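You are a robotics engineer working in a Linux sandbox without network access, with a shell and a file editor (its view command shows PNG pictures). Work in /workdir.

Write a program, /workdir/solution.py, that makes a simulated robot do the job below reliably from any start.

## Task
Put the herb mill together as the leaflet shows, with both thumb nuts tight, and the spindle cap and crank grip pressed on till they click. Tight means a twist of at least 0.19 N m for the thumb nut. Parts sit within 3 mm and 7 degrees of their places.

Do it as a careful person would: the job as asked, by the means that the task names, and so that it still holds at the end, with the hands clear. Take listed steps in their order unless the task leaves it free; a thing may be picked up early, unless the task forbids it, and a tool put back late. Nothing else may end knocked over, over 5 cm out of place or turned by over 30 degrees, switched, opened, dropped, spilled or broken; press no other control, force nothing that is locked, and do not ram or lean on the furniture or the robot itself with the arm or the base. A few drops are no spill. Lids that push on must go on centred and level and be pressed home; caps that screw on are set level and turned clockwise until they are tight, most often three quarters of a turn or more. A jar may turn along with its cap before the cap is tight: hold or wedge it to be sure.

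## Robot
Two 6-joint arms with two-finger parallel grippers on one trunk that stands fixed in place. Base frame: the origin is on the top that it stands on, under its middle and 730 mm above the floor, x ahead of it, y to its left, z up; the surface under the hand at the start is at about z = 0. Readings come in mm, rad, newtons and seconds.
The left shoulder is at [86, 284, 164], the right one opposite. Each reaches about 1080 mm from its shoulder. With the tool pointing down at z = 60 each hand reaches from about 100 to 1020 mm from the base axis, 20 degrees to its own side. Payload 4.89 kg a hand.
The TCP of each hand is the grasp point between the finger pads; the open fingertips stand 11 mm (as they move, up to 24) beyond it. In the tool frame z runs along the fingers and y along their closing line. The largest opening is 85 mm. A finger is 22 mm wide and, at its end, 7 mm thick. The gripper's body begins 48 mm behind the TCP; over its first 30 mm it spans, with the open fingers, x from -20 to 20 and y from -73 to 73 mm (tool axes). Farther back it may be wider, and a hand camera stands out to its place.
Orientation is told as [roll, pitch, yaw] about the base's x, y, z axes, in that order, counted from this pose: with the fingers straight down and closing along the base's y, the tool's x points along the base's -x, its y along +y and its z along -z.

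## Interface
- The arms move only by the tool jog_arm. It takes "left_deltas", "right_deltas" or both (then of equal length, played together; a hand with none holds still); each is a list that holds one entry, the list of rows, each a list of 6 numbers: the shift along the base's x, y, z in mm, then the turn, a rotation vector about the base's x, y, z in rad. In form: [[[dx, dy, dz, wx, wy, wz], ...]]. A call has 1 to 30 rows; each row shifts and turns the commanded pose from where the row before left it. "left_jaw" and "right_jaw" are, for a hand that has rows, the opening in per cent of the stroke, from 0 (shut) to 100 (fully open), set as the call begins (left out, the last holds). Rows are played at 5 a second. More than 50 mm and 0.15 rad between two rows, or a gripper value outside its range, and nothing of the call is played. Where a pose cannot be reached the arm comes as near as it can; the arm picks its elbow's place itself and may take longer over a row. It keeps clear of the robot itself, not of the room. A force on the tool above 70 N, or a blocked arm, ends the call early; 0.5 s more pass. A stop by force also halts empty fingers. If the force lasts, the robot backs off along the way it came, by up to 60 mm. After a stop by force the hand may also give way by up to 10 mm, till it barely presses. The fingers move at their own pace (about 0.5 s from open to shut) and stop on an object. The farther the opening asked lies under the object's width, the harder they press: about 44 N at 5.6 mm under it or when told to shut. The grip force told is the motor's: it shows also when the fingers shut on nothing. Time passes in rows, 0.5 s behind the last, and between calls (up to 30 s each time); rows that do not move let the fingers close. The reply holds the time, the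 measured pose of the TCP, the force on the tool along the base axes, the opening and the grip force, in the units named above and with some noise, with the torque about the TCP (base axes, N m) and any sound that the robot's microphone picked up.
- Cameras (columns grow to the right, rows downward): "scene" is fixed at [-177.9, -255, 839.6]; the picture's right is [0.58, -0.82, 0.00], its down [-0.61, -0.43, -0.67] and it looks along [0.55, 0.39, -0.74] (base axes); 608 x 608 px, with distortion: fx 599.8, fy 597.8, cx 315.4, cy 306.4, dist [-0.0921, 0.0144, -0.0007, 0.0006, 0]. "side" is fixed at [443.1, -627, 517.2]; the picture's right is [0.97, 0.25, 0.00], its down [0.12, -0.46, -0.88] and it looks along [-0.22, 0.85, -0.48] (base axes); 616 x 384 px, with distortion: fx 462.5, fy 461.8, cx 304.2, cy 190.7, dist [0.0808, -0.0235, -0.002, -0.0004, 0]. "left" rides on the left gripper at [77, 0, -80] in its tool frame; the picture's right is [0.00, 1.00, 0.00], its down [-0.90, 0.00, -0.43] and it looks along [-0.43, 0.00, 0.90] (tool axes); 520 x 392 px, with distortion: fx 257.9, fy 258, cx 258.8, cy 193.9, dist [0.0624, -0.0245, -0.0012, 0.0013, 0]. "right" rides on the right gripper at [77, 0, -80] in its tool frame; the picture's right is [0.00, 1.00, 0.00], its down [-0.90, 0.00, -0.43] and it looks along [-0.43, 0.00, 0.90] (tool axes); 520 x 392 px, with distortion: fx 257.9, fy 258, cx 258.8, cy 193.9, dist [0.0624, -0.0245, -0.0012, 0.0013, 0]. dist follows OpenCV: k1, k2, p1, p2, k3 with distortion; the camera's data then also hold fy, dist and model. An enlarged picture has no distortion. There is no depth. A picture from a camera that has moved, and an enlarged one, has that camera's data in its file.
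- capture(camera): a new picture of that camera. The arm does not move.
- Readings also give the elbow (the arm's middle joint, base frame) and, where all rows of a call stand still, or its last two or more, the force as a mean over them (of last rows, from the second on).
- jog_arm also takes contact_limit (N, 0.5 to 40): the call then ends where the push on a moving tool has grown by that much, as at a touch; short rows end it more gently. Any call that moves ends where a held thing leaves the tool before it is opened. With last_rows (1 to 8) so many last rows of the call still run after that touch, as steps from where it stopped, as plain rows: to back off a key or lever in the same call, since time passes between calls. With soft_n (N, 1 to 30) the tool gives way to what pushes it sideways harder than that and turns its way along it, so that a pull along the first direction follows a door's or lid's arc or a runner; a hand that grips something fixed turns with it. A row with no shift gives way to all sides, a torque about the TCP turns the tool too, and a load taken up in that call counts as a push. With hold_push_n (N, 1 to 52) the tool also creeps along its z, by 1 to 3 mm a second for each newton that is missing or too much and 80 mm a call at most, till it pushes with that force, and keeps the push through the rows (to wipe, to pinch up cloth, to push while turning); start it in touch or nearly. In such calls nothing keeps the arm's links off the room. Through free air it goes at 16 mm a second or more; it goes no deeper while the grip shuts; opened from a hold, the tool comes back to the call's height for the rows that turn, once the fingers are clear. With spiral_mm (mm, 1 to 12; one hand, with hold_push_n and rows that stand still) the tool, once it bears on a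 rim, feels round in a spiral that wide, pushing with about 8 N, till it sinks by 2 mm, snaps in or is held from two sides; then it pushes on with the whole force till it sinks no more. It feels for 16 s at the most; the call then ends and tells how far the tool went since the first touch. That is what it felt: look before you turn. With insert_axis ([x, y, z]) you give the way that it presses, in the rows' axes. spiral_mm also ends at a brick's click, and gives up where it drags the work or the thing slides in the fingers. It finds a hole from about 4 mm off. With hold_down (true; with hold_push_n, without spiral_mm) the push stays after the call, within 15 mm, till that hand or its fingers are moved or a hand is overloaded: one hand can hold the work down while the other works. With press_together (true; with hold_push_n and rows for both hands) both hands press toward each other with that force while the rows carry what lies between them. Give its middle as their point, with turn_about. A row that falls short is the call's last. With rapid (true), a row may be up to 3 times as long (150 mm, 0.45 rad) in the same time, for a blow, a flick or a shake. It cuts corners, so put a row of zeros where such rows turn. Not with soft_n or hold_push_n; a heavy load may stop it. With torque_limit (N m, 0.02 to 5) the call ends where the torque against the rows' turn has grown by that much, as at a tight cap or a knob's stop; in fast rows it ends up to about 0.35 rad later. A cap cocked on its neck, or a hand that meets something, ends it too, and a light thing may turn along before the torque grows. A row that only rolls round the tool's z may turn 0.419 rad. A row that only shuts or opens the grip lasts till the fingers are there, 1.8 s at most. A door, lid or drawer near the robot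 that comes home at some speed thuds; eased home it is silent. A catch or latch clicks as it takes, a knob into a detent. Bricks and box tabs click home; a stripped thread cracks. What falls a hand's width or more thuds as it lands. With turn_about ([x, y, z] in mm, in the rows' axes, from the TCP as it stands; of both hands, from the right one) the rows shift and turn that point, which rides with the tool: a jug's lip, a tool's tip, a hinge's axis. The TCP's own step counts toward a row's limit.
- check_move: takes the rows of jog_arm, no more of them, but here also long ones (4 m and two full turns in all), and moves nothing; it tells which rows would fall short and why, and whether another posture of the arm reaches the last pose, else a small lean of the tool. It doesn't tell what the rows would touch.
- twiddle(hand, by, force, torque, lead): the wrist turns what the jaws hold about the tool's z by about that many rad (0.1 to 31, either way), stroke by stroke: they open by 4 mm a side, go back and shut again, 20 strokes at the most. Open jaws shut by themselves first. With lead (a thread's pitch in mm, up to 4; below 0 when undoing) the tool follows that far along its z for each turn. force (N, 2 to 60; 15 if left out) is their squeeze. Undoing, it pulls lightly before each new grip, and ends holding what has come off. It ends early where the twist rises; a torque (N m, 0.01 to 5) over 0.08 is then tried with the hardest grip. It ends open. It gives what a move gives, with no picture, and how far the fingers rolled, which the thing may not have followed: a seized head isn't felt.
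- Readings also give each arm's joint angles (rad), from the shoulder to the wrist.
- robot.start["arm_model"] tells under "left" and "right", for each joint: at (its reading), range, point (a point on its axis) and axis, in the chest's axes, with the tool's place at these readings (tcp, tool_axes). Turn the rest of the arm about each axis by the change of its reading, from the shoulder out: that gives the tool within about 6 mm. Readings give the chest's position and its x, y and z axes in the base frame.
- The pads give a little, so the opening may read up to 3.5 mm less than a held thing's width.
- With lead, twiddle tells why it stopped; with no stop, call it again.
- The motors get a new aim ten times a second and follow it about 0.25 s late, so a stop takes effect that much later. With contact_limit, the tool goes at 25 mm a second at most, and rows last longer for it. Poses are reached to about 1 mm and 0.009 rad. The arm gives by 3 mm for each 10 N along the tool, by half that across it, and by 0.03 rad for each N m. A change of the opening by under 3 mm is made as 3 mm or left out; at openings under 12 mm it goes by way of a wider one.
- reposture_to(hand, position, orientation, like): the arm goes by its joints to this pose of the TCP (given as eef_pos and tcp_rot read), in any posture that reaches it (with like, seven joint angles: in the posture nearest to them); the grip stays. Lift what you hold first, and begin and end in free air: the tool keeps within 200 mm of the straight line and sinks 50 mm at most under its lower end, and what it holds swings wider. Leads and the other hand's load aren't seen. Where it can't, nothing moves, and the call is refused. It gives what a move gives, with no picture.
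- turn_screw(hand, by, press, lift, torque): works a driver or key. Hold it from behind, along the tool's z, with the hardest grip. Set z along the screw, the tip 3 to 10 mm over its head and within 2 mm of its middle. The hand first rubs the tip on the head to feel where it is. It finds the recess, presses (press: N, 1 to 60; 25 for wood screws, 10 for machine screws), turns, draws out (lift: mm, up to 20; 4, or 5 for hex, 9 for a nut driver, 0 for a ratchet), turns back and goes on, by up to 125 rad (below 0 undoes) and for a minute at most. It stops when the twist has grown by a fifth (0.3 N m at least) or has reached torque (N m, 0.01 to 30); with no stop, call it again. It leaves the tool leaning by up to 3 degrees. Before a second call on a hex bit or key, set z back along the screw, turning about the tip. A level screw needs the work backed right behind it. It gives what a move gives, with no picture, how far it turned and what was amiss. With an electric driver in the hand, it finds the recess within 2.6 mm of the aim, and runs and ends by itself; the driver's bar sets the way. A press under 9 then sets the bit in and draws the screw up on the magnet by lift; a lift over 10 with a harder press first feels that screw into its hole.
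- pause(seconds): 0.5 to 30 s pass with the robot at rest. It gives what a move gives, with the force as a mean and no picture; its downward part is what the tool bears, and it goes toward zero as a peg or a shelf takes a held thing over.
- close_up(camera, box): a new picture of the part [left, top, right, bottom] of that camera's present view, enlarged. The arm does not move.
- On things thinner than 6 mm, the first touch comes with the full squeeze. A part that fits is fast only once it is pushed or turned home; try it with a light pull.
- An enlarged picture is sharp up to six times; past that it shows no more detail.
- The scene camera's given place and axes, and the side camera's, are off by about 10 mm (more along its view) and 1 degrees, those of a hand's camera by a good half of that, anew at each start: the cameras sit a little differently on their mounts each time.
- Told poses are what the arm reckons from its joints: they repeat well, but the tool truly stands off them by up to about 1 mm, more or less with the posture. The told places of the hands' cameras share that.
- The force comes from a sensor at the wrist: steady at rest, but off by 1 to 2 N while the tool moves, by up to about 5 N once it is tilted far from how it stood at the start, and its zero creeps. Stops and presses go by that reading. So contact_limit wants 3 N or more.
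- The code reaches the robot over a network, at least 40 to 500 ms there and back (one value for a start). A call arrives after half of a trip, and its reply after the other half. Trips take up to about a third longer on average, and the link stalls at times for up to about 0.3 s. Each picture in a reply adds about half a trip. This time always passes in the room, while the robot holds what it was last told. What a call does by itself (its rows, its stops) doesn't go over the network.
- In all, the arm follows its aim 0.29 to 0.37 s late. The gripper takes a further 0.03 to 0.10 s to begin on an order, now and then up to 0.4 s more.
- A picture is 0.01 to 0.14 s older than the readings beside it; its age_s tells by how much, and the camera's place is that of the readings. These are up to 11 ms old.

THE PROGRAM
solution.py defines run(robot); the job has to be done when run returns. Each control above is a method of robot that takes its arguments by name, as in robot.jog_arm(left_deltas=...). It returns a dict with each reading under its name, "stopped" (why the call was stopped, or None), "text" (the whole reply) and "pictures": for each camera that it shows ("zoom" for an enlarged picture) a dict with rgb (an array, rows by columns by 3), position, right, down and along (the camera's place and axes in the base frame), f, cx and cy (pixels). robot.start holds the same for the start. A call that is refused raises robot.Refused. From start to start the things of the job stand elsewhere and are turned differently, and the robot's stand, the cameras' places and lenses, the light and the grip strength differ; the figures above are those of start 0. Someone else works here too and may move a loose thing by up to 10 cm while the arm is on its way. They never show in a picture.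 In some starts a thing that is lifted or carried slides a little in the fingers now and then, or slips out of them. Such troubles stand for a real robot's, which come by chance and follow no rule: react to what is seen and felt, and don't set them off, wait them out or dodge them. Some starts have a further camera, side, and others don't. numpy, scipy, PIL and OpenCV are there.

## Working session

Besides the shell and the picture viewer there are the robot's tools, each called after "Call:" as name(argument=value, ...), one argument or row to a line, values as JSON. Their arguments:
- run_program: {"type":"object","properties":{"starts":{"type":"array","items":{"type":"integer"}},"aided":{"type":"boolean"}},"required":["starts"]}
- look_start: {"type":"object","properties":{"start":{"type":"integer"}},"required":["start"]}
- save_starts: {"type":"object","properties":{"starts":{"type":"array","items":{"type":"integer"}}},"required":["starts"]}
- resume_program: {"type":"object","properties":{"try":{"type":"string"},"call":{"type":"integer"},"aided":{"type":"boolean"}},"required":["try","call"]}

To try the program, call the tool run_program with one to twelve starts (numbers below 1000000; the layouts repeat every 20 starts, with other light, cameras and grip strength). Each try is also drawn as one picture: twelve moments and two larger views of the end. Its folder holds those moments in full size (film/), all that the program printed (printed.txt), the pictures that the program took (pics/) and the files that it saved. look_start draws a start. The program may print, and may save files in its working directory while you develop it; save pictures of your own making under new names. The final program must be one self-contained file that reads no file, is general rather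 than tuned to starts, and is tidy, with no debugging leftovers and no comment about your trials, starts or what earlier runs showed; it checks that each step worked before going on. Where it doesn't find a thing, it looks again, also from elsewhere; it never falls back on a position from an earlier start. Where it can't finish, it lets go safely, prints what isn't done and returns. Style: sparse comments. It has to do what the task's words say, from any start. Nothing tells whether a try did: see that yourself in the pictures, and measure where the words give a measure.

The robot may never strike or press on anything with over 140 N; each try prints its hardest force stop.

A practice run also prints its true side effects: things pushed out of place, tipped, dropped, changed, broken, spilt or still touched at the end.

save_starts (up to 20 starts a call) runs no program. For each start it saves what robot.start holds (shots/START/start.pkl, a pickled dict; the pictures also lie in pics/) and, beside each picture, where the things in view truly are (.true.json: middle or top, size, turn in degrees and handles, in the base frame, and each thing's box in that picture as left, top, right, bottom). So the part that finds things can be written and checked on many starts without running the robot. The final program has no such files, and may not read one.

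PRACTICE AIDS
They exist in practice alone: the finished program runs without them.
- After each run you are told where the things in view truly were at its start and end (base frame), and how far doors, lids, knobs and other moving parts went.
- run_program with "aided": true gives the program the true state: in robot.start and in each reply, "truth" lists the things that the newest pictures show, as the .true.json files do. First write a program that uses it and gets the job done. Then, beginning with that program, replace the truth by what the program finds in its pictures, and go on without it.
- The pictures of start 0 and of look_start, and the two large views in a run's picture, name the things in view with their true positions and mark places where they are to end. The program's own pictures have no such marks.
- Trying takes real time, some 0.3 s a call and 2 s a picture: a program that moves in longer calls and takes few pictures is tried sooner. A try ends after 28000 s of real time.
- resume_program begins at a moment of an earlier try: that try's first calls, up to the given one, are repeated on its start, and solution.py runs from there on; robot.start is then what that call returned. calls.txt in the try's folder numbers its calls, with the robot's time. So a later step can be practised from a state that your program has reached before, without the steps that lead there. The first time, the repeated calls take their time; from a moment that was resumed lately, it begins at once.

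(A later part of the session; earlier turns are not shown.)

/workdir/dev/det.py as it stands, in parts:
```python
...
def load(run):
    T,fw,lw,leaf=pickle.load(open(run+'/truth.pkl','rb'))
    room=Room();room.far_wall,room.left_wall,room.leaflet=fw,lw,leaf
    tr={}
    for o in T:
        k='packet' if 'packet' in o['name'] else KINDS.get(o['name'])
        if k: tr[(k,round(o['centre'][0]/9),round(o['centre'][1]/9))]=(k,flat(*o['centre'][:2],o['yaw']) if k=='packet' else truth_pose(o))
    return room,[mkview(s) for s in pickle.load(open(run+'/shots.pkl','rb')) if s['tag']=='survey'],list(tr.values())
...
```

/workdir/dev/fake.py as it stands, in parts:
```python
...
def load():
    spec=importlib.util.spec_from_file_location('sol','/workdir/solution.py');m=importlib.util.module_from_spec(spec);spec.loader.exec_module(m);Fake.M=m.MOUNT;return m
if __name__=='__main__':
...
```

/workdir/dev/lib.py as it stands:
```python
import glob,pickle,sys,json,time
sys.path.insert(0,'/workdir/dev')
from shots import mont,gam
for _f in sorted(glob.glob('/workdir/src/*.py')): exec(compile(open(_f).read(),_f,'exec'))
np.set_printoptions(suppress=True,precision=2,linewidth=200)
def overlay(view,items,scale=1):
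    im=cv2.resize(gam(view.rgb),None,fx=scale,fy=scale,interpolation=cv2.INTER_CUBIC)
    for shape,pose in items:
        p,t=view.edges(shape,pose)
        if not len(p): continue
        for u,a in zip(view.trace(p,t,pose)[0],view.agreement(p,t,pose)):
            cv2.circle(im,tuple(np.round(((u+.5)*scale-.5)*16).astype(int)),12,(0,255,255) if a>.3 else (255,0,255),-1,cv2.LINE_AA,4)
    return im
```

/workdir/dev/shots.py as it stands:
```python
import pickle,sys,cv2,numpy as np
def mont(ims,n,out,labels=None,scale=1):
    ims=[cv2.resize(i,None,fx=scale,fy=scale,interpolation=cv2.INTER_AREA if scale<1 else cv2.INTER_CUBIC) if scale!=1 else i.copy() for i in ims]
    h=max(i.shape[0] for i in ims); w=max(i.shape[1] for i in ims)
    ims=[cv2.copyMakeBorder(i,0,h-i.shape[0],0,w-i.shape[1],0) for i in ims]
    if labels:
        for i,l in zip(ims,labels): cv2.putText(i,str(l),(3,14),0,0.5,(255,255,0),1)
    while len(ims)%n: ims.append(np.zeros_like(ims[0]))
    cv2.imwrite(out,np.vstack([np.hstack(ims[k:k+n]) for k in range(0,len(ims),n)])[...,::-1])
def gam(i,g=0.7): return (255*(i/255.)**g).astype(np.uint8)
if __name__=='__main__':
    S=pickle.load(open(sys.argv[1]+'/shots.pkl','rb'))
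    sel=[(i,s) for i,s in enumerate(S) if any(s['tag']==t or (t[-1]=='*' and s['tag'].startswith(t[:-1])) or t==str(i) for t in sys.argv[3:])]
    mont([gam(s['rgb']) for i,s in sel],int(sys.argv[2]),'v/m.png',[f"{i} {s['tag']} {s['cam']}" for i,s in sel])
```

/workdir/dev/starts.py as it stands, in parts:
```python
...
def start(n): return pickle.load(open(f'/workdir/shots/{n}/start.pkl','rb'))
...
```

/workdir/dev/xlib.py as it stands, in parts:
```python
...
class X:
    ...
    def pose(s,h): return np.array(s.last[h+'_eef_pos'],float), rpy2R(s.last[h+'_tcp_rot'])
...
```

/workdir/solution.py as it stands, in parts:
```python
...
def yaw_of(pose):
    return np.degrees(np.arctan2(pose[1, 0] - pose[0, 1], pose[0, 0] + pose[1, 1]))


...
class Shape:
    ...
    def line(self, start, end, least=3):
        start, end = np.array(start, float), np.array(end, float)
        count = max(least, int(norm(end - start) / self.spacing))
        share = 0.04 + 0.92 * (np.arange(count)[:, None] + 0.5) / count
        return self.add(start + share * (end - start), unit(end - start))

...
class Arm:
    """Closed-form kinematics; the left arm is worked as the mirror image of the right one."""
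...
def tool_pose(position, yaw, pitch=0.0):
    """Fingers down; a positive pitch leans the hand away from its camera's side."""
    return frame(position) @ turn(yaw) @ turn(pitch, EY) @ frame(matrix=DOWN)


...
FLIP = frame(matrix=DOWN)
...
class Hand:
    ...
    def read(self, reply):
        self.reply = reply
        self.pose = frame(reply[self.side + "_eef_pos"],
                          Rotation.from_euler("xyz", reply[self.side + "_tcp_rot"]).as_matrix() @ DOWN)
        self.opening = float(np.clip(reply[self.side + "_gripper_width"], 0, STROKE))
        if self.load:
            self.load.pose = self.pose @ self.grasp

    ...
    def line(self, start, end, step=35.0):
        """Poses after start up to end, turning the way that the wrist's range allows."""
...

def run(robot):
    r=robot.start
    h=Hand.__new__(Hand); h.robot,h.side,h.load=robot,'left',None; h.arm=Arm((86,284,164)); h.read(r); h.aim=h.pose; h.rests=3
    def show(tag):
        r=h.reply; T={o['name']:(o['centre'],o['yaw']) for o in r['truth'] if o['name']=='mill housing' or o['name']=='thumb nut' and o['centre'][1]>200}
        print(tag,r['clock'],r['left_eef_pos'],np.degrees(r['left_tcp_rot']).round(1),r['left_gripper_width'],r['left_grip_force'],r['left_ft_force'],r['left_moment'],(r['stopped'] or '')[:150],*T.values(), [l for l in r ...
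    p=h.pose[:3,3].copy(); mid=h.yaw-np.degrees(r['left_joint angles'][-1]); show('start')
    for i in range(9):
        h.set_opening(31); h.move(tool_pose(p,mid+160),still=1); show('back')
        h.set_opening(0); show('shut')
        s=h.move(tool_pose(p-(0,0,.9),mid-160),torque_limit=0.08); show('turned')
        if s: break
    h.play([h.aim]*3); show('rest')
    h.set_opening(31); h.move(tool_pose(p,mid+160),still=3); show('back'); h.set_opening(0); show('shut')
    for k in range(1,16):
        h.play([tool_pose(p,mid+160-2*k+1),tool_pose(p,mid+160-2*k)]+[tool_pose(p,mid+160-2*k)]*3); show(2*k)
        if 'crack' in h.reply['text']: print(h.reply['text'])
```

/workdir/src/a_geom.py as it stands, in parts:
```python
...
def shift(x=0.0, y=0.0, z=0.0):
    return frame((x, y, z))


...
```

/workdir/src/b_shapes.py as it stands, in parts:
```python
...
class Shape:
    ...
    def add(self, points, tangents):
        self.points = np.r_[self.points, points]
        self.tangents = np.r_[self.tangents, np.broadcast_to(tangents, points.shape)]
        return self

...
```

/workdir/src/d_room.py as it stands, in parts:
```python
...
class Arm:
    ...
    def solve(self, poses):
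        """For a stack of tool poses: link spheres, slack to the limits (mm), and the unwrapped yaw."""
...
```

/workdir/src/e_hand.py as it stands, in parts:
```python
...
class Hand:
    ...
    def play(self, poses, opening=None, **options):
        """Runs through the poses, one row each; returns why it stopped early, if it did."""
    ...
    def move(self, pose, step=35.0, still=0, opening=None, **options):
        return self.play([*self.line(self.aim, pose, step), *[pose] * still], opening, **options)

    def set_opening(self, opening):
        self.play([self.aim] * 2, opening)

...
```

```bash
cd /workdir; cut -c1-330 runs/023_start6/printed.txt | sed 's/\.0,/,/g; s/  */ /g'
```

```text
start 602.8 [358.8, 238.3, 127.4] [-1.000e-01 0.000e+00 -1.247e+02] 24.4 29.6 [0.4, -0.1, 0.3] [0.02, -0.02, 0.0] stopped in row 5 (left hand): the force on the tool changed by as much as was asked; the commanded pose now lies on the row's line, as far along as th ([342, 178, 52.0], -95.0) ([360, 239, 111.0], 44.0) []
back 612.7 [358.8, 238.5, 127.3] [ -0.3 -0.2 151.3] 31.1 0.0 [-0.2, 0.5, 0.3] [-0.07, -0.06, 0.01] ([342, 178, 52.0], -95.0) ([360, 239, 111.0], 44.0) []
shut 614.0 [359.1, 238.9, 127.4] [-4.000e-01 -1.000e-01 1.513e+02] 24.4 28.4 [1.2, 2.6, 0.9] [-0.07, -0.02, 0.0] ([342, 178, 52.0], -95.0) ([360, 239, 111.0], 44.0) []
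turned 615.0 [359.3, 238.8, 127.2] [-3.000e-01 -1.000e-01 1.554e+02] 24.8 28.2 [0, 2.2, -0.1] [-0.11, 0.08, 0.04] stopped in row 3 (left hand): the torque grew by the amount asked; the commanded pose is now the measured one ([342, 178, 52.0], -95.0) ([360, 239, 111.0], 40.0) []
rest 616.4 [359.3, 238.8, 127.2] [-3.000e-01 -1.000e-01 1.554e+02] 24.8 29.1 [-0.9, 2.5, 0.1] [-0.17, 0.12, 0.0] ([342, 178, 52.0], -95.0) ([360, 239, 111.0], 40.0) []
back 619.2 [359, 237.9, 127.3] [-3.000e-01 -1.000e-01 1.515e+02] 30.7 0.0 [0.1, 0.1, 0.3] [0, 0, 0.0] ([342, 178, 52.0], -95.0) ([360, 239, 111.0], 40.0) []
shut 620.5 [359.2, 238.5, 127.5] [-4.000e-01 -1.000e-01 1.515e+02] 24.4 29.0 [0.5, 2.6, 0.4] [0.05, -0.1, -0.01] ([342, 178, 52.0], -95.0) ([360, 239, 111.0], 40.0) []
2 622.2 [359, 238.6, 127.5] [ -0.2 0. 149.4] 24.4 28.9 [2.9, 3.5, -0.4] [-0.11, -0.09, 0.01] ([342, 178, 52.0], -95.0) ([360, 239, 111.0], 40.0) []
4 623.9 [359, 238.6, 127.5] [-1.000e-01 0.000e+00 1.474e+02] 24.4 29.2 [0.6, 4, 0.2] [-0.03, -0.01, 0.01] ([342, 178, 52.0], -95.0) ([360, 239, 111.0], 38.0) []
6 625.6 [359.1, 238.6, 127.5] [ 0. 0. 145.4] 24.4 29.0 [-0.5, 4.8, 0.3] [-0.14, -0.16, 0.01] ([342, 178, 52.0], -95.0) ([360, 239, 111.0], 36.0) []
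8 627.4 [359.1, 238.6, 127.5] [1.000e-01 0.000e+00 1.434e+02] 24.4 28.7 [0.4, 3.9, 0.5] [-0.04, -0.03, -0.03] ([342, 178, 52.0], -95.0) ([360, 239, 111.0], 34.0) []
10 629.1 [359.1, 238.6, 127.5] [ 0.2 0. 141.5] 24.4 28.8 [0.8, 4.2, -0.1] [-0.05, 0.01, 0.02] ([342, 178, 52.0], -95.0) ([360, 239, 111.0], 32.0) []
12 630.8 [359.1, 238.6, 127.5] [-1.000e-01 -2.000e-01 1.394e+02] 24.4 28.7 [-0.1, 0.6, 0.5] [-0.04, -0.05, 0.02] ([342, 178, 52.0], -95.0) ([360, 239, 111.0], 31.0) []
14 632.5 [359.1, 238.6, 127.5] [-1.000e-01 -2.000e-01 1.373e+02] 24.4 28.8 [-0.6, 0, -0.2] [0.04, -0.09, 0.02] ([342, 178, 52.0], -95.0) ([360, 239, 111.0], 29.0) []
16 634.2 [359.1, 238.6, 127.5] [ 0. -0.2 135.2] 24.4 29.1 [0.8, 3.3, -0.4] [0.06, -0.04, 0.0] ([342, 178, 52.0], -95.0) ([360, 239, 111.0], 27.0) []
18 635.9 [359.1, 238.6, 127.5] [ 0. -0.2 133.1] 24.4 29.3 [0.2, 0.2, 0.1] [-0.03, -0.01, 0.01] ([342, 178, 52.0], -95.0) ([360, 239, 111.0], 25.0) []
20 637.6 [359.1, 238.6, 127.5] [ 0. -0.2 131.6] 24.4 29.2 [0.2, 0.1, 0.6] [-0.03, 0, 0.01] ([342, 178, 52.0], -95.0) ([360, 239, 111.0], 23.0) []
22 639.4 [359.1, 238.6, 127.5] [ 0.000e+00 -1.000e-01 1.294e+02] 24.4 29.0 [-0.1, 0.1, 0.6] [0, -0.03, 0.02] ([342, 178, 52.0], -95.0) ([360, 239, 111.0], 21.0) []
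24 641.1 [359.1, 238.6, 127.5] [ 1.000e-01 -1.000e-01 1.274e+02] 24.4 28.8 [0.1, 0, 0.6] [0.01, 0, 0.03] ([342, 178, 52.0], -95.0) ([360, 239, 111.0], 19.0) []
26 642.8 [359.1, 238.6, 127.5] [ 0.000e+00 -1.000e-01 1.254e+02] 24.4 29.0 [0.4, 0.1, 0.2] [-0.01, 0.04, 0.02] ([342, 178, 52.0], -95.0) ([360, 239, 111.0], 17.0) []
28 644.5 [359.1, 238.6, 127.5] [ 0.000e+00 -1.000e-01 1.234e+02] 24.4 28.7 [-0.3, -0.1, 0.3] [0.02, -0.05, 0.01] ([342, 178, 52.0], -95.0) ([360, 239, 111.0], 15.0) []
30 646.2 [359.1, 238.6, 127.5] [ 0.000e+00 -1.000e-01 1.212e+02] 24.4 28.6 [-0.5, 0.3, 0.0] [-0.03, -0.08, 0.03] ([342, 178, 52.0], -95.0) ([360, 239, 111.0], 13.0) []
```

```bash
cd /workdir; python3 - <<'E'
import sys; sys.path.insert(0,'/workdir/dev')
from lib import *
h=Hand.__new__(Hand); h.arm=Arm((86,284,164))
p=np.array([358.8,238.3,127.4]); mid=-8.6
L=h.line(tool_pose(p,mid+160),tool_pose(p,mid-160)); print(len(L),[round(yaw_of(q@FLIP)) for q in L[:5]])
E
python3 - <<'E'
s=open('/workdir/solution.py').read()
s=s.replace("torque_limit=0.08","torque_limit=0.16").replace("for k in range(1,16)","for k in range(1,20)")
open('/workdir/solution.py','w').write(s)
E
```

```text
5 [159, 167, 175, -177, -169]
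```

Call:
resume_program(
  try="020_start6",
  call=353,
  aided=true,
)

```text
start 6: the program ran to its end; ended at 653 s after 28 calls; force stops 0; side effects: hm nut0 is still touched; picture: runs/024_start6/film.png
truly, at the start (base frame, mm): mill housing middle [343.0, 179.0, 52.0], turned -94.0 degrees; catch drawer middle [387.0, 441.0, 19.0], turned 18.0 degrees; spindle middle [364.0, 327.0, 59.0], turned -62.0 degrees; burr spring middle [233.0, 117.0, 6.0], turned -133.0 degrees; cone burr middle [236.0, 213.0, 10.0], turned 178.0 degrees; ring burr middle [130.0, 154.0, 15.0], turned 84.0 degrees; hopper middle [409.0, -2.0, 21.0], turned -88.0 degrees; crank middle [132.0, -25.0, 10.0], turned -116.0 degrees; thumb nut middle [463.0, 187.0, 11.0], turned 20.0 degrees; thumb nut middle [204.0, -3.0, 11.0], turned -53.0 degrees; spindle cap middle [255.0, 14.0, 8.0], turned 52.0 degrees; crank grip middle [501.0, -159.0, 16.0], turned 109.0 degrees; cornflower tea packet middle [460.0, -222.0, 10.0], turned -90.0 degrees; leaflet middle [619.0, 168.0, 133.0], turned -87.0 degrees; marigold tea packet middle [360.0, -222.0, 10.0], turned -90.0 degrees; spindle stand middle [364.0, 327.0, 15.0], turned -62.0 degrees
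truly, at the end (base frame, mm): mill housing middle [342.0, 178.0, 52.0], turned -95.0 degrees; spindle middle [355.0, 177.0, 103.0], turned -95.0 degrees; ring burr middle [354.0, 177.0, 75.0], turned 76.0 degrees; hopper middle [354.0, 178.0, 111.0], turned -95.0 degrees; thumb nut middle [360.0, 239.0, 111.0], turned 5.0 degrees; thumb nut middle [350.0, 115.0, 105.0], turned -110.0 degrees; spindle cap middle [255.0, 14.0, 8.0], turned 52.0 degrees; crank grip middle [501.0, -159.0, 16.0], turned 109.0 degrees; spindle stand middle [364.0, 327.0, 15.0], turned -63.0 degrees; cream mailer back wall middle [412.0, -490.0, 2.0], turned to -0.0 degrees (shut 90.0, open 0.0); cream mailer middle [327.0, -490.0, 2.0], turned -90.0 degrees; leaflet middle [619.0, 168.0, 133.0], turned -87.0 degrees; cream mailer left back ear middle [411.0, -375.0, 2.0], turned to 0.0 degrees (shut 90.0, open 0.0); cream mailer lid middle [496.0, -490.0, 2.0], turned to -0.0 degrees (shut 90.0, open 0.0); cream mailer right back ear middle [411.0, -605.0, 2.0], turned to 0.0 degrees (shut 90.0, open 0.0); cream mailer left outer wall middle [327.0, -368.0, 2.0], turned to -0.0 degrees (shut 90.0, open 0.0)
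truly, parts that move: cream mailer back wall turns from 90 (shut) to 0 (open) degrees: -0 at the start, -0 to -0 on the way, -0 at the end; cream mailer left back ear turns from 90 (shut) to 0 (open) degrees: 0 at the start, 0 to 0 on the way, 0 at the end; cream mailer lid turns from 90 (shut) to 0 (open) degrees: -0 at the start, -0 to -0 on the way, -0 at the end; cream mailer right back ear turns from 90 (shut) to 0 (open) degrees: 0 at the start, 0 to 0 on the way, 0 at the end; cream mailer left outer wall turns from 90 (shut) to 0 (open) degrees: -0 at the start, -0 to -0 on the way, -0 at the end
4.2, -0.2] [-0.06, 0.03, 0.0]  ([342.0, 178.0, 52.0], -95.0) ([360.0, 239.0, 111.0], 32.0) []
12 630.8 [359.2, 238.7, 127.4] [-1.000e-01  2.000e-01  1.393e+02] 24.4 28.5 [-0.4, 0.2, 0.5] [-0.01, -0.08, 0.01]  ([342.0, 178.0, 52.0], -95.0) ([360.0, 239.0, 111.0], 30.0) []
14 632.5 [359.2, 238.7, 127.4] [  0.    0.2 137.2] 24.4 28.7 [-0.7, -0.3, -0.3] [0.05, -0.1, 0.01]  ([342.0, 178.0, 52.0], -95.0) ([360.0, 239.0, 111.0], 28.0) []
16 634.2 [359.2, 238.7, 127.4] [  0.    0.2 135.2] 24.4 28.9 [-0.6, -0.1, -0.5] [0.02, -0.08, 0.01]  ([342.0, 178.0, 52.0], -95.0) ([360.0, 239.0, 111.0], 26.0) []
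18 635.9 [359.2, 238.7, 127.4] [  0.    0.2 133.1] 24.4 28.6 [0.0, 0.2, -0.3] [-0.01, -0.02, 0.01]  ([342.0, 178.0, 52.0], -95.0) ([360.0, 239.0, 111.0], 24.0) []
20 637.6 [359.2, 238.7, 127.4] [0.000e+00 1.000e-01 1.311e+02] 24.4 28.6 [0.0, 0.2, 0.2] [-0.03, -0.01, 0.01]  ([342.0, 178.0, 52.0], -95.0) ([360.0, 239.0, 111.0], 22.0) []
22 639.4 [359.2, 238.7, 127.4] [0.000e+00 1.000e-01 1.291e+02] 24.4 29.0 [-0.7, -0.1, 0.3] [0.02, -0.08, 0.02]  ([342.0, 178.0, 52.0], -95.0) ([360.0, 239.0, 111.0], 20.0) []
24 641.1 [359.2, 238.6, 127.5] [0.000e+00 1.000e-01 1.271e+02] 24.4 28.7 [-0.3, -0.2, 0.4] [0.03, -0.03, 0.03]  ([342.0, 178.0, 52.0], -95.0) ([360.0, 239.0, 111.0], 19.0) []
26 642.8 [359.2, 238.6, 127.5] [0.000e+00 1.000e-01 1.251e+02] 24.4 29.0 [0.3, -0.2, 0.1] [0.03, 0.03, 0.03]  ([342.0, 178.0, 52.0], -95.0) ([360.0, 239.0, 111.0], 17.0) []
28 644.5 [359.2, 238.6, 127.5] [0.000e+00 1.000e-01 1.231e+02] 24.4 29.1 [-0.1, -0.1, 0.2] [0.01, -0.02, 0.01]  ([342.0, 178.0, 52.0], -95.0) ([360.0, 239.0, 111.0], 15.0) []
30 646.2 [359.2, 238.6, 127.5] [0.000e+00 1.000e-01 1.211e+02] 24.4 28.6 [-0.8, -0.2, -0.1] [0.03, -0.1, 0.01]  ([342.0, 178.0, 52.0], -95.0) ([360.0, 239.0, 111.0], 13.0) []
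32 647.9 [359.2, 238.6, 127.5] [0.000e+00 1.000e-01 1.191e+02] 24.4 28.2 [0.0, 0.1, 0.5] [0.0, 0.01, 0.02]  ([342.0, 178.0, 52.0], -95.0) ([360.0, 239.0, 111.0], 11.0) []
34 649.6 [359.2, 238.6, 127.5] [0.000e+00 1.000e-01 1.175e+02] 24.4 28.8 [0.2, -0.2, -0.1] [0.05, 0.05, 0.02]  ([342.0, 178.0, 52.0], -95.0) ([360.0, 239.0, 111.0], 9.0) []
36 651.4 [359.2, 238.6, 127.5] [0.000e+00 1.000e-01 1.154e+02] 24.4 28.4 [-0.2, 0.0, 0.4] [0.02, -0.02, 0.01]  ([342.0, 178.0, 52.0], -95.0) ([360.0, 239.0, 111.0], 7.0) []
38 653.1 [359.2, 238.6, 127.5] [0.000e+00 1.000e-01 1.133e+02] 24.4 28.6 [-0.7, -0.1, 0.6] [0.02, -0.09, 0.01]  ([342.0, 178.0, 52.0], -95.0) ([360.0, 239.0, 111.0], 5.0) []
```

```bash
cd /workdir; cut -c1-330 runs/024_start6/printed.txt | sed 's/\.0,/,/g; s/  */ /g; s/\.000e-01/e-1/g; s/0.000e+00/0/g' | head -30
```

```text
start 602.8 [358.8, 238.3, 127.4] [-1e-1 0 -1.247e+02] 24.4 29.6 [0.4, -0.1, 0.3] [0.02, -0.02, 0.0] stopped in row 5 (left hand): the force on the tool changed by as much as was asked; the commanded pose now lies on the row's line, as far along as th ([342, 178, 52.0], -95.0) ([360, 239, 111.0], 44.0) []
back 612.7 [358.9, 238.4, 127.3] [ -0.4 0. 151.1] 31.1 0.0 [-0.3, 0.5, 0.3] [-0.07, -0.06, 0.01] ([342, 178, 52.0], -95.0) ([360, 239, 111.0], 44.0) []
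shut 614.0 [359.1, 238.8, 127.5] [ -0.4 0. 151.1] 24.4 29.5 [1.3, 2.9, 0.7] [-0.07, -0.01, 0.0] ([342, 178, 52.0], -95.0) ([360, 239, 111.0], 44.0) []
turned 615.0 [359.3, 238.7, 127.3] [-3e-1 1e-1 1.557e+02] 24.8 29.1 [-0.2, 2.3, 0.3] [-0.1, 0.08, 0.03] stopped in row 3 (left hand): the torque grew by the amount asked; the commanded pose is now the measured one ([342, 178, 52.0], -95.0) ([360, 239, 111.0], 40.0) []
rest 616.4 [359.3, 238.7, 127.3] [-3e-1 1e-1 1.557e+02] 24.8 28.5 [-1, 2.1, -0.2] [-0.13, 0.14, -0.02] ([342, 178, 52.0], -95.0) ([360, 239, 111.0], 40.0) []
back 619.2 [359, 237.8, 127.3] [-3e-1 1e-1 1.513e+02] 30.7 0.1 [-0.2, 0.3, 0.2] [-0.03, -0.06, 0.0] ([342, 178, 52.0], -95.0) ([360, 239, 111.0], 40.0) []
shut 620.5 [359.4, 238.5, 127.4] [-4e-1 1e-1 1.513e+02] 24.4 28.8 [0.7, 2.8, 0.6] [0, -0.07, 0.0] ([342, 178, 52.0], -95.0) ([360, 239, 111.0], 40.0) []
2 622.2 [359.2, 238.7, 127.5] [ -0.2 0.2 149.2] 24.4 28.7 [0.6, 4, -0.2] [-0.03, -0.09, 0.01] ([342, 178, 52.0], -95.0) ([360, 239, 111.0], 40.0) []
4 623.9 [359.2, 238.7, 127.5] [-1e-1 2e-1 1.472e+02] 24.4 28.7 [0.9, 4.1, -0.2] [-0.06, -0.06, 0.0] ([342, 178, 52.0], -95.0) ([360, 239, 111.0], 38.0) []
6 625.6 [359.2, 238.7, 127.4] [ 0. 0.2 145.1] 24.4 28.7 [-0.1, 4.7, 0.5] [-0.07, -0.12, 0.02] ([342, 178, 52.0], -95.0) ([360, 239, 111.0], 36.0) []
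8 627.4 [359.2, 238.7, 127.4] [ 0. 0.3 143.1] 24.4 28.6 [-0.4, 0.9, 0.1] [-0.07, -0.07, 0.0] ([342, 178, 52.0], -95.0) ([360, 239, 111.0], 34.0) []
10 629.1 [359.2, 238.7, 127.4] [1e-1 3e-1 1.414e+02] 24.4 28.5 [0.8, 4.2, -0.2] [-0.06, 0.03, 0.0] ([342, 178, 52.0], -95.0) ([360, 239, 111.0], 32.0) []
12 630.8 [359.2, 238.7, 127.4] [-1e-1 2e-1 1.393e+02] 24.4 28.5 [-0.4, 0.2, 0.5] [-0.01, -0.08, 0.01] ([342, 178, 52.0], -95.0) ([360, 239, 111.0], 30.0) []
14 632.5 [359.2, 238.7, 127.4] [ 0. 0.2 137.2] 24.4 28.7 [-0.7, -0.3, -0.3] [0.05, -0.1, 0.01] ([342, 178, 52.0], -95.0) ([360, 239, 111.0], 28.0) []
16 634.2 [359.2, 238.7, 127.4] [ 0. 0.2 135.2] 24.4 28.9 [-0.6, -0.1, -0.5] [0.02, -0.08, 0.01] ([342, 178, 52.0], -95.0) ([360, 239, 111.0], 26.0) []
18 635.9 [359.2, 238.7, 127.4] [ 0. 0.2 133.1] 24.4 28.6 [0, 0.2, -0.3] [-0.01, -0.02, 0.01] ([342, 178, 52.0], -95.0) ([360, 239, 111.0], 24.0) []
20 637.6 [359.2, 238.7, 127.4] [0 1e-1 1.311e+02] 24.4 28.6 [0, 0.2, 0.2] [-0.03, -0.01, 0.01] ([342, 178, 52.0], -95.0) ([360, 239, 111.0], 22.0) []
22 639.4 [359.2, 238.7, 127.4] [0 1e-1 1.291e+02] 24.4 29.0 [-0.7, -0.1, 0.3] [0.02, -0.08, 0.02] ([342, 178, 52.0], -95.0) ([360, 239, 111.0], 20.0) []
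24 641.1 [359.2, 238.6, 127.5] [0 1e-1 1.271e+02] 24.4 28.7 [-0.3, -0.2, 0.4] [0.03, -0.03, 0.03] ([342, 178, 52.0], -95.0) ([360, 239, 111.0], 19.0) []
26 642.8 [359.2, 238.6, 127.5] [0 1e-1 1.251e+02] 24.4 29.0 [0.3, -0.2, 0.1] [0.03, 0.03, 0.03] ([342, 178, 52.0], -95.0) ([360, 239, 111.0], 17.0) []
28 644.5 [359.2, 238.6, 127.5] [0 1e-1 1.231e+02] 24.4 29.1 [-0.1, -0.1, 0.2] [0.01, -0.02, 0.01] ([342, 178, 52.0], -95.0) ([360, 239, 111.0], 15.0) []
30 646.2 [359.2, 238.6, 127.5] [0 1e-1 1.211e+02] 24.4 28.6 [-0.8, -0.2, -0.1] [0.03, -0.1, 0.01] ([342, 178, 52.0], -95.0) ([360, 239, 111.0], 13.0) []
32 647.9 [359.2, 238.6, 127.5] [0 1e-1 1.191e+02] 24.4 28.2 [0, 0.1, 0.5] [0, 0.01, 0.02] ([342, 178, 52.0], -95.0) ([360, 239, 111.0], 11.0) []
34 649.6 [359.2, 238.6, 127.5] [0 1e-1 1.175e+02] 24.4 28.8 [0.2, -0.2, -0.1] [0.05, 0.05, 0.02] ([342, 178, 52.0], -95.0) ([360, 239, 111.0], 9.0) []
36 651.4 [359.2, 238.6, 127.5] [0 1e-1 1.154e+02] 24.4 28.4 [-0.2, 0, 0.4] [0.02, -0.02, 0.01] ([342, 178, 52.0], -95.0) ([360, 239, 111.0], 7.0) []
38 653.1 [359.2, 238.6, 127.5] [0 1e-1 1.133e+02] 24.4 28.6 [-0.7, -0.1, 0.6] [0.02, -0.09, 0.01] ([342, 178, 52.0], -95.0) ([360, 239, 111.0], 5.0) []
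```

```bash
cd /workdir; python3 - <<'E'
import sys; sys.path.insert(0,'/workdir/dev')
from lib import *
d=pickle.load(open('shots/6/start.pkl','rb')); m=d['arm_model']['left']
print(m['point'][0],m['range'],d['left_joint angles'],d['left_eef_pos'],d['left_tcp_rot'])
a=Arm(np.add(m['point'][0],d['chest position']))
p=np.array([358.8,238.3,127.4])
for y in (151.4,-8.6,-168.6,-184,170):
    _,s,u=a.solve(tool_pose(p,y)[None]); print(y,s,u)
_,s,u=Arm((86,284,164)).solve(tool_pose(p,-168.6)[None]); print(s,u)
E
```

```text
[60.0, 420.0, 0.0] [[-2.96706, 2.96706], [-1.65806, 1.95477], [0.0, 0.0], [0.03491, 2.86234], [-1.15192, 4.76475], [-2.96706, 2.96706], [-3.05433, 3.05433]] [-0.07, -0.225, 0.0, 1.74, 1.515, 1.571, -0.072] [465.1, 313.3, 357.9] [0.0, 0.0, -0.002]
151.4 [77.2] [151.4]
-8.6 [145.12] [-8.6]
-168.6 [80.27] [-168.6]
-184 [-54.12] [-184.]
170 [-85.11] [170.]
[-25.4] [191.4]
```

```bash
cd /workdir; sed -i 's/Arm((86,284,164))/Arm((60,420,164))/; s/torque_limit=0.16/torque_limit=0.1/' solution.py; python3 - <<'E'
s=open('/workdir/solution.py').read()
s=s.replace("print(tag,r['clock']","print(tag,file=F,end=' ');print(r['clock']").replace("or 'hear' in l])","or 'hear' in l],file=F,flush=True)").replace("def run(robot):","def run(robot):\n    F=open('out.txt','w'); np.set_printoptions(suppress=True)")
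open('/workdir/solution.py','w').write(s)
E
```

```text
(no output)
```

Call:
resume_program(
  try="020_start6",
  call=353,
  aided=true,
)

```text
start 6: the program ran to its end; ended at 798 s after 65 calls; force stops 0; side effects: hm nut0 is still touched; picture: runs/025_start6/film.png
truly, at the start (base frame, mm): mill housing middle [343.0, 179.0, 52.0], turned -94.0 degrees; catch drawer middle [387.0, 441.0, 19.0], turned 18.0 degrees; spindle middle [364.0, 327.0, 59.0], turned -62.0 degrees; burr spring middle [233.0, 117.0, 6.0], turned -133.0 degrees; cone burr middle [236.0, 213.0, 10.0], turned 178.0 degrees; ring burr middle [130.0, 154.0, 15.0], turned 84.0 degrees; hopper middle [409.0, -2.0, 21.0], turned -88.0 degrees; crank middle [132.0, -25.0, 10.0], turned -116.0 degrees; thumb nut middle [463.0, 187.0, 11.0], turned 20.0 degrees; thumb nut middle [204.0, -3.0, 11.0], turned -53.0 degrees; spindle cap middle [255.0, 14.0, 8.0], turned 52.0 degrees; crank grip middle [501.0, -159.0, 16.0], turned 109.0 degrees; cornflower tea packet middle [460.0, -222.0, 10.0], turned -90.0 degrees; leaflet middle [619.0, 168.0, 133.0], turned -87.0 degrees; marigold tea packet middle [360.0, -222.0, 10.0], turned -90.0 degrees; spindle stand middle [364.0, 327.0, 15.0], turned -62.0 degrees
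truly, at the end (base frame, mm): mill housing middle [342.0, 178.0, 52.0], turned -95.0 degrees; spindle middle [354.0, 177.0, 103.0], turned -95.0 degrees; ring burr middle [354.0, 177.0, 75.0], turned 76.0 degrees; hopper middle [354.0, 178.0, 111.0], turned -95.0 degrees; thumb nut middle [360.0, 239.0, 105.0], turned 23.0 degrees; thumb nut middle [350.0, 115.0, 105.0], turned -110.0 degrees; spindle cap middle [255.0, 14.0, 8.0], turned 52.0 degrees; crank grip middle [501.0, -159.0, 16.0], turned 109.0 degrees; spindle stand middle [364.0, 327.0, 15.0], turned -63.0 degrees; cream mailer back wall middle [412.0, -490.0, 2.0], turned to -0.0 degrees (shut 90.0, open 0.0); cream mailer middle [327.0, -490.0, 2.0], turned -90.0 degrees; leaflet middle [619.0, 168.0, 133.0], turned -87.0 degrees; cream mailer left back ear middle [411.0, -375.0, 2.0], turned to 0.0 degrees (shut 90.0, open 0.0); cream mailer lid middle [496.0, -490.0, 2.0], turned to -0.0 degrees (shut 90.0, open 0.0); cream mailer right back ear middle [411.0, -605.0, 2.0], turned to 0.0 degrees (shut 90.0, open 0.0); cream mailer left outer wall middle [327.0, -368.0, 2.0], turned to -0.0 degrees (shut 90.0, open 0.0)
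truly, parts that move: cream mailer back wall turns from 90 (shut) to 0 (open) degrees: -0 at the start, -0 to -0 on the way, -0 at the end; cream mailer left back ear turns from 90 (shut) to 0 (open) degrees: 0 at the start, 0 to 0 on the way, 0 at the end; cream mailer lid turns from 90 (shut) to 0 (open) degrees: -0 at the start, -0 to -0 on the way, -0 at the end; cream mailer right back ear turns from 90 (shut) to 0 (open) degrees: 0 at the start, 0 to 0 on the way, 0 at the end; cream mailer left outer wall turns from 90 (shut) to 0 (open) degrees: -0 at the start, -0 to -0 on the way, -0 at the end
```

```bash
cd /workdir; cut -c1-330 runs/025_start6/out.txt | sed 's/\.0,/,/g; s/  */ /g; s/, 52.0//; s/the commanded pose[^(]*//' | head -60
```

```text
start 602.8 [358.8, 238.3, 127.4] [ -0.1 0. -124.7] 24.4 29.6 [0.4, -0.1, 0.3] [0.02, -0.02, 0.0] stopped in row 5 (left hand): the force on the tool changed by as much as was asked; ([342, 178], -95.0) ([360, 239, 111.0], 44.0) []
back 612.7 [358.9, 238.4, 127.3] [ -0.4 0. 151.1] 31.1 0.0 [-0.3, 0.5, 0.3] [-0.07, -0.06, 0.01] ([342, 178], -95.0) ([360, 239, 111.0], 44.0) []
shut 614.0 [359.1, 238.8, 127.5] [ -0.4 0. 151.1] 24.4 29.5 [1.3, 2.9, 0.7] [-0.07, -0.01, 0.0] ([342, 178], -95.0) ([360, 239, 111.0], 44.0) []
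turned 623.4 [359.2, 238.5, 126.5] [ -0.3 0.1 -168.4] 24.1 28.9 [2.4, 4.8, 0.5] [-0.13, -0.04, 0.03] ([342, 178], -95.0) ([360, 239, 110.0], 85.0) []
back 634.8 [359, 238.4, 127.6] [ 0. 0.1 151.4] 31.1 0.2 [-0.2, 0.3, 0.1] [-0.03, -0.04, 0.0] ([342, 178], -95.0) ([360, 239, 110.0], 85.0) []
shut 636.1 [359.3, 238.8, 127.6] [ 0. 0.1 151.4] 24.8 29.2 [1, 2.3, 0.1] [0.03, -0.09, 0.03] ([342, 178], -95.0) ([360, 239, 110.0], 85.0) []
turned 645.6 [359.3, 238.6, 126.5] [ -0.2 0.2 -168.7] 24.8 28.5 [1, 4.1, -0.1] [-0.09, -0.1, 0.04] ([342, 178], -95.0) ([360, 239, 109.0], 124.0) []
back 657.0 [359, 238.3, 127.2] [ 0. 0. 151.5] 31.4 0.0 [-0.5, 0, -0.2] [0.01, -0.09, 0.0] ([342, 178], -95.0) ([360, 239, 109.0], 124.0) []
shut 658.3 [359.2, 238.7, 127.3] [ -0.1 0. 151.4] 24.8 28.9 [0.2, 1.6, 0.0] [0.14, -0.14, 0.0] ([342, 178], -95.0) ([360, 239, 109.0], 123.0) []
turned 667.7 [359.5, 238.6, 126.4] [ -0.3 0.2 -168.8] 24.8 28.3 [1.4, 3.5, 0.4] [-0.07, -0.05, 0.03] ([342, 178], -95.0) ([360, 239, 108.0], 164.0) []
back 678.7 [359.4, 238.4, 127.3] [ -0.1 -0.1 151.4] 30.7 0.2 [0, 0, -0.3] [0.02, -0.01, 0.0] ([342, 178], -95.0) ([360, 239, 108.0], 164.0) []
shut 680.0 [359.5, 238.6, 127.4] [ -0.1 -0.1 151.4] 24.4 28.7 [0.8, 1.3, 0.3] [0.07, -0.02, -0.01] ([342, 178], -95.0) ([360, 239, 108.0], 164.0) []
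turned 689.8 [359.5, 238.9, 126.3] [ -0.2 0.2 -168.9] 24.4 29.0 [1.7, 3.7, -0.5] [-0.01, 0, 0.02] ([342, 178], -95.0) ([360, 239, 107.0], -156.0) []
back 700.8 [359.6, 238.4, 127.4] [ -0.1 0. 151.4] 31.4 0.0 [0, -0.2, -0.6] [0.05, 0, -0.01] ([342, 178], -95.0) ([360, 239, 107.0], -156.0) []
shut 702.1 [359.8, 238.5, 127.7] [ -0.2 0. 151.4] 24.8 28.6 [1.1, 1.4, 0.1] [0.1, -0.05, -0.01] ([342, 178], -95.0) ([360, 239, 107.0], -156.0) []
turned 712.3 [359.5, 238.7, 126.8] [ -0.2 0.1 -168.9] 24.8 28.3 [1, 3.1, 0.0] [0.14, -0.09, 0.03] ([342, 178], -95.0) ([360, 239, 107.0], -118.0) []
back 723.2 [359.2, 238, 127.4] [ -0.2 -0.2 151.3] 30.7 0.1 [0, -0.1, -0.2] [0.04, 0, 0.0] ([342, 178], -95.0) ([360, 239, 107.0], -118.0) []
shut 724.6 [359.3, 238.4, 127.6] [ -0.3 -0.2 151.3] 24.8 28.7 [1, 2.3, 0.3] [0.04, -0.02, 0.0] ([342, 178], -95.0) ([360, 239, 107.0], -118.0) []
turned 734.0 [359.5, 238.5, 126.6] [ -0.3 0.2 -168.7] 24.8 28.7 [0.9, 3.8, -0.3] [0, -0.03, 0.03] ([342, 178], -95.0) ([360, 239, 106.0], -78.0) []
back 744.9 [359.5, 238.2, 127.0] [ -0.1 -0.1 151.3] 30.7 0.2 [0, -0.2, 0.0] [0.04, 0, 0.01] ([342, 178], -95.0) ([360, 239, 106.0], -78.0) []
shut 746.2 [359.6, 238.5, 127.1] [ -0.1 -0.1 151.2] 24.4 28.9 [0.5, 0.6, 0.4] [0.14, -0.03, -0.02] ([342, 178], -95.0) ([360, 239, 106.0], -77.0) []
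turned 753.3 [359.2, 238.7, 126.5] [ -0.1 -0.1 -88.8] 24.4 28.4 [-0.3, 0.2, 0.1] [0.05, 0.02, -0.01] stopped in row 30 (left hand): the torque grew by the amount asked; ([342, 178], -95.0) ([360, 239, 105.0], 45.0) []
rest 754.6 [359.2, 238.7, 126.5] [ -0.1 -0.1 -88.7] 24.4 28.6 [0, -0.3, 0.2] [0.05, 0.02, -0.03] ([342, 178], -95.0) ([360, 239, 105.0], 45.0) []
back 764.0 [359.3, 238.8, 126.6] [ 0. -0.1 151.4] 31.4 0.1 [0.1, 0.1, 0.0] [0.01, 0.02, 0.01] ([342, 178], -95.0) ([360, 239, 105.0], 45.0) []
shut 765.3 [359.1, 238.6, 126.7] [ 0. -0.1 151.4] 24.4 28.2 [-1.3, -1.1, 0.1] [-0.01, 0.01, 0.0] ([342, 178], -95.0) ([360, 239, 105.0], 45.0) []
2 767.0 [359.1, 238.6, 126.7] [ 0. -0.1 149.9] 24.4 29.1 [0.1, -0.5, 0.1] [0.08, -0.05, 0.02] ([342, 178], -95.0) ([360, 239, 105.0], 44.0) []
4 768.7 [359.1, 238.6, 126.7] [ 0. -0.1 147.6] 24.1 28.5 [-0.2, 0.2, 0.2] [-0.05, -0.08, 0.06] ([342, 178], -95.0) ([360, 239, 105.0], 42.0) []
6 770.4 [359.1, 238.6, 126.7] [ 0. -0.1 145.8] 24.1 28.7 [0, -0.5, 0.0] [0.07, -0.09, 0.03] ([342, 178], -95.0) ([360, 239, 105.0], 40.0) []
8 772.2 [359.1, 238.6, 126.7] [ 0. -0.1 143.6] 24.1 28.4 [-0.1, -0.2, 0.3] [0.14, -0.07, 0.04] ([342, 178], -95.0) ([360, 239, 105.0], 38.0) []
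10 773.9 [359.1, 238.6, 126.7] [ 0. -0.1 141.8] 24.1 28.9 [-0.2, -0.4, 0.6] [-0.02, 0.04, 0.13] ([342, 178], -95.0) ([360, 239, 105.0], 37.0) []
12 775.6 [359.1, 238.6, 126.7] [ 0. -0.1 139.7] 24.1 28.9 [0.5, 0.2, 0.2] [0.04, -0.07, 0.1] ([342, 178], -95.0) ([360, 239, 105.0], 35.0) []
14 777.3 [359.1, 238.6, 126.7] [ 0. -0.1 137.8] 24.1 29.0 [0.1, -0.4, 0.0] [0.01, 0, 0.13] ([342, 178], -95.0) ([360, 239, 105.0], 34.0) []
16 779.0 [359.1, 238.6, 126.7] [ 0. -0.1 135.8] 24.4 28.6 [0.1, 0.1, -0.1] [-0.02, -0.06, 0.17] ([342, 178], -95.0) ([360, 239, 105.0], 32.0) []
18 780.7 [359.1, 238.6, 126.6] [ 0. 0. 133.9] 24.4 28.4 [-0.5, 0.4, -0.1] [-0.05, -0.03, 0.14] ([342, 178], -95.0) ([360, 239, 105.0], 31.0) []
20 782.4 [359.1, 238.6, 126.6] [ 0. 0. 132.] 24.4 28.9 [-0.8, 0.3, 0.8] [-0.08, -0.02, 0.16] ([342, 178], -95.0) ([360, 239, 105.0], 29.0) []
22 784.1 [359.1, 238.6, 126.6] [ 0. 0. 130.] 24.4 28.7 [0.6, -0.1, 0.3] [-0.02, 0.02, 0.17] ([342, 178], -95.0) ([360, 239, 105.0], 28.0) []
24 785.9 [359.1, 238.7, 126.6] [ 0.1 0. 128. ] 24.4 28.7 [-0.8, 0.6, 1.1] [-0.11, 0.03, 0.17] ([342, 178], -95.0) ([360, 239, 105.0], 26.0) []
26 787.6 [359.1, 238.7, 126.6] [ 0.1 0. 125.9] 24.4 29.0 [-0.7, 0.3, 1.1] [0, -0.04, 0.19] ([342, 178], -95.0) ([360, 239, 105.0], 25.0) []
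28 789.3 [359, 238.7, 126.6] [ 0. 0. 124.1] 24.4 29.0 [1.1, 0.5, 0.1] [-0.01, 0.08, 0.21] ([342, 178], -95.0) ([360, 239, 105.0], 24.0) []
30 791.0 [359, 238.7, 126.6] [ 0.1 0. 122.1] 24.8 28.5 [-0.6, 0, 0.9] [-0.05, 0.03, 0.22] ([342, 178], -95.0) ([360, 239, 105.0], 24.0) []
32 792.7 [359, 238.8, 126.6] [ 0. 0. 120.1] 24.8 28.6 [0.3, 0.3, 0.0] [-0.1, -0.05, 0.23] ([342, 178], -95.0) ([360, 239, 105.0], 23.0) []
34 794.4 [359, 238.8, 126.6] [ 0. 0. 118.1] 24.8 28.8 [-0.8, 0.5, 0.6] [-0.1, 0, 0.19] ([342, 178], -95.0) ([360, 239, 105.0], 23.0) []
36 796.1 [359, 238.9, 126.5] [ 0. 0.1 115.8] 24.8 28.5 [-1.7, -0.3, 1.3] [0.03, -0.09, 0.16] ([342, 178], -95.0) ([360, 239, 105.0], 23.0) []
38 797.9 [359, 238.9, 126.5] [ 0. 0.1 113.7] 24.8 28.7 [0, -0.2, 0.4] [0.11, -0.08, 0.08] ([342, 178], -95.0) ([360, 239, 105.0], 23.0) []
```

```bash
cd /workdir; tail -2 runs/025_start6/calls.txt; cat src/a_geom.py src/b_shapes.py src/c_vision.py src/d_room.py src/e_hand.py > solution.py; cat >> solution.py <<'E'
def run(robot):
    F=open('out.txt','w'); np.set_printoptions(suppress=True,linewidth=250)
    r=robot.start
    h=Hand.__new__(Hand); h.robot,h.side,h.load=robot,'left',None; h.arm=Arm((60,420,164)); h.read(r); h.aim=h.pose; h.rests=3
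    def nut(): return [(o['yaw'],o['centre'][:2]) for o in h.reply['truth'] if o['name']=='thumb nut' and o['centre'][1]>200]
    p=np.array([359.1,238.6,0])
    for name,z,dx in (('tip9',126.6,0),('tip2',120,0),('tip16',134,0),('edge8',126.6,8),('edge11',126.6,11),('edge-11',126.6,-11)):
        h.set_opening(31); y0=125
        P=lambda y: tool_pose(p+(0,0,z),y)@shift(dx)
        h.move(P(y0),4,still=2); h.set_opening(0)
        M=[];W=[];G=[]
        for k in range(1,21):
            h.play([P(y0-3*k)]*4); M.append(h.reply['left_moment'][2]+np.cross(h.pose[:3,3]-p,h.reply['left_ft_force'])[2]/1000); W.append(h.opening); G.append(h.reply['left_grip_force'])
        print(name,nut(),np.mean(G).round(1),'\n  ',(np.array(M)*100).round().astype(int),'\n  ',((np.array(W)-24)*10).round().astype(int),file=F,flush=True)
E
```

```text
417 796.1 s jog_arm
418 797.9 s jog_arm
```

Call:
resume_program(
  try="025_start6",
  call=418,
  aided=true,
)

```text
start 6: the program ran to its end; ended at 1010 s after 138 calls; force stops 0; side effects: hm nut0 is still touched; picture: runs/026_start6/film.png
truly, at the start (base frame, mm): mill housing middle [343.0, 179.0, 52.0], turned -94.0 degrees; catch drawer middle [387.0, 441.0, 19.0], turned 18.0 degrees; spindle middle [364.0, 327.0, 59.0], turned -62.0 degrees; burr spring middle [233.0, 117.0, 6.0], turned -133.0 degrees; cone burr middle [236.0, 213.0, 10.0], turned 178.0 degrees; ring burr middle [130.0, 154.0, 15.0], turned 84.0 degrees; hopper middle [409.0, -2.0, 21.0], turned -88.0 degrees; crank middle [132.0, -25.0, 10.0], turned -116.0 degrees; thumb nut middle [463.0, 187.0, 11.0], turned 20.0 degrees; thumb nut middle [204.0, -3.0, 11.0], turned -53.0 degrees; spindle cap middle [255.0, 14.0, 8.0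], turned 52.0 degrees; crank grip middle [501.0, -159.0, 16.0], turned 109.0 degrees; cornflower tea packet middle [460.0, -222.0, 10.0], turned -90.0 degrees; leaflet middle [619.0, 168.0, 133.0], turned -87.0 degrees; marigold tea packet middle [360.0, -222.0, 10.0], turned -90.0 degrees; spindle stand middle [364.0, 327.0, 15.0], turned -62.0 degrees
truly, at the end (base frame, mm): mill housing middle [332.0, 201.0, 52.0], turned -111.0 degrees; spindle middle [344.0, 197.0, 103.0], turned -111.0 degrees; ring burr middle [344.0, 197.0, 75.0], turned 60.0 degrees; hopper middle [343.0, 198.0, 111.0], turned -111.0 degrees; thumb nut middle [366.0, 255.0, 105.0], turned -2.0 degrees; thumb nut middle [322.0, 139.0, 105.0], turned -125.0 degrees; spindle cap middle [255.0, 14.0, 8.0], turned 52.0 degrees; crank grip middle [501.0, -159.0, 16.0], turned 109.0 degrees; spindle stand middle [364.0, 327.0, 15.0], turned -63.0 degrees; cream mailer back wall middle [412.0, -490.0, 2.0], turned to -0.0 degrees (shut 90.0, open 0.0); cream mailer middle [327.0, -490.0, 2.0], turned -90.0 degrees; leaflet middle [619.0, 168.0, 133.0], turned -87.0 degrees; cream mailer left back ear middle [411.0, -375.0, 2.0], turned to 0.0 degrees (shut 90.0, open 0.0); cream mailer lid middle [496.0, -490.0, 2.0], turned to -0.0 degrees (shut 90.0, open 0.0); cream mailer right back ear middle [411.0, -605.0, 2.0], turned to 0.0 degrees (shut 90.0, open 0.0); cream mailer left outer wall middle [327.0, -368.0, 2.0], turned to -0.0 degrees (shut 90.0, open 0.0)
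truly, parts that move: cream mailer back wall turns from 90 (shut) to 0 (open) degrees: -0 at the start, -0 to -0 on the way, -0 at the end; cream mailer left back ear turns from 90 (shut) to 0 (open) degrees: 0 at the start, 0 to 0 on the way, 0 at the end; cream mailer lid turns from 90 (shut) to 0 (open) degrees: -0 at the start, -0 to -0 on the way, -0 at the end; cream mailer right back ear turns from 90 (shut) to 0 (open) degrees: 0 at the start, 0 to 0 on the way, 0 at the end; cream mailer left outer wall turns from 90 (shut) to 0 (open) degrees: -0 at the start, -0 to -0 on the way, -0 at the end
```

```bash
cd /workdir; cat runs/026_start6/out.txt
```

```text
tip9 [(20.0, [360.0, 239.0])] 28.8 
   [23 20 11 14 12 11  4 -2 10 15 21 18 14 10  7  5  5  0 -1 12] 
   [4 8 8 8 8 8 8 4 4 1 4 8 8 8 8 8 8 8 4 1]
tip2 [(18.0, [360.0, 239.0])] 28.8 
   [20 23 16 15 15 10 11  7  6 10 13 17 20 20 12 12 12  9  1  1] 
   [4 4 8 8 8 8 8 8 4 1 1 4 4 8 8 8 8 8 4 4]
tip16 [(16.0, [359.0, 239.0])] 28.8 
   [13 20 19 18 15 13 12  9  2  1 10 15 21 21 16 14 12  8  4 -4] 
   [1 4 4 8 8 8 8 8 8 4 1 4 4 8 8 8 8 8 8 4]
edge8 [(1.0, [364.0, 251.0])] 28.8 
   [  6  15  21  17  25  18   5  12  17  16  24  16  -3  -3  34 105 102  97  90  88] 
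   [   4    4    4    8    8    8    8    4    4    4    1    1   -3  -11 -148 -151 -151 -155 -155 -155]
edge11 [(0.0, [363.0, 249.0])] 28.7 
   [  9   9   7  -3   0  15  24  22  23  21  19   3   8  15  21  19 -41  32  86  85] 
   [   8    8    8    8    4    1    4    4    8    8    8    8    4    4    1    1 -144 -151 -155 -155]
edge-11 [(-2.0, [366.0, 255.0])] 28.9 
   [-1  4  7 10 19 29 33 31 23 22 22 21 22 17 12 17 20 32 29 27] 
   [8 8 8 4 4 1 4 4 8 8 8 8 8 8 4 4 1 4 4 8]
```

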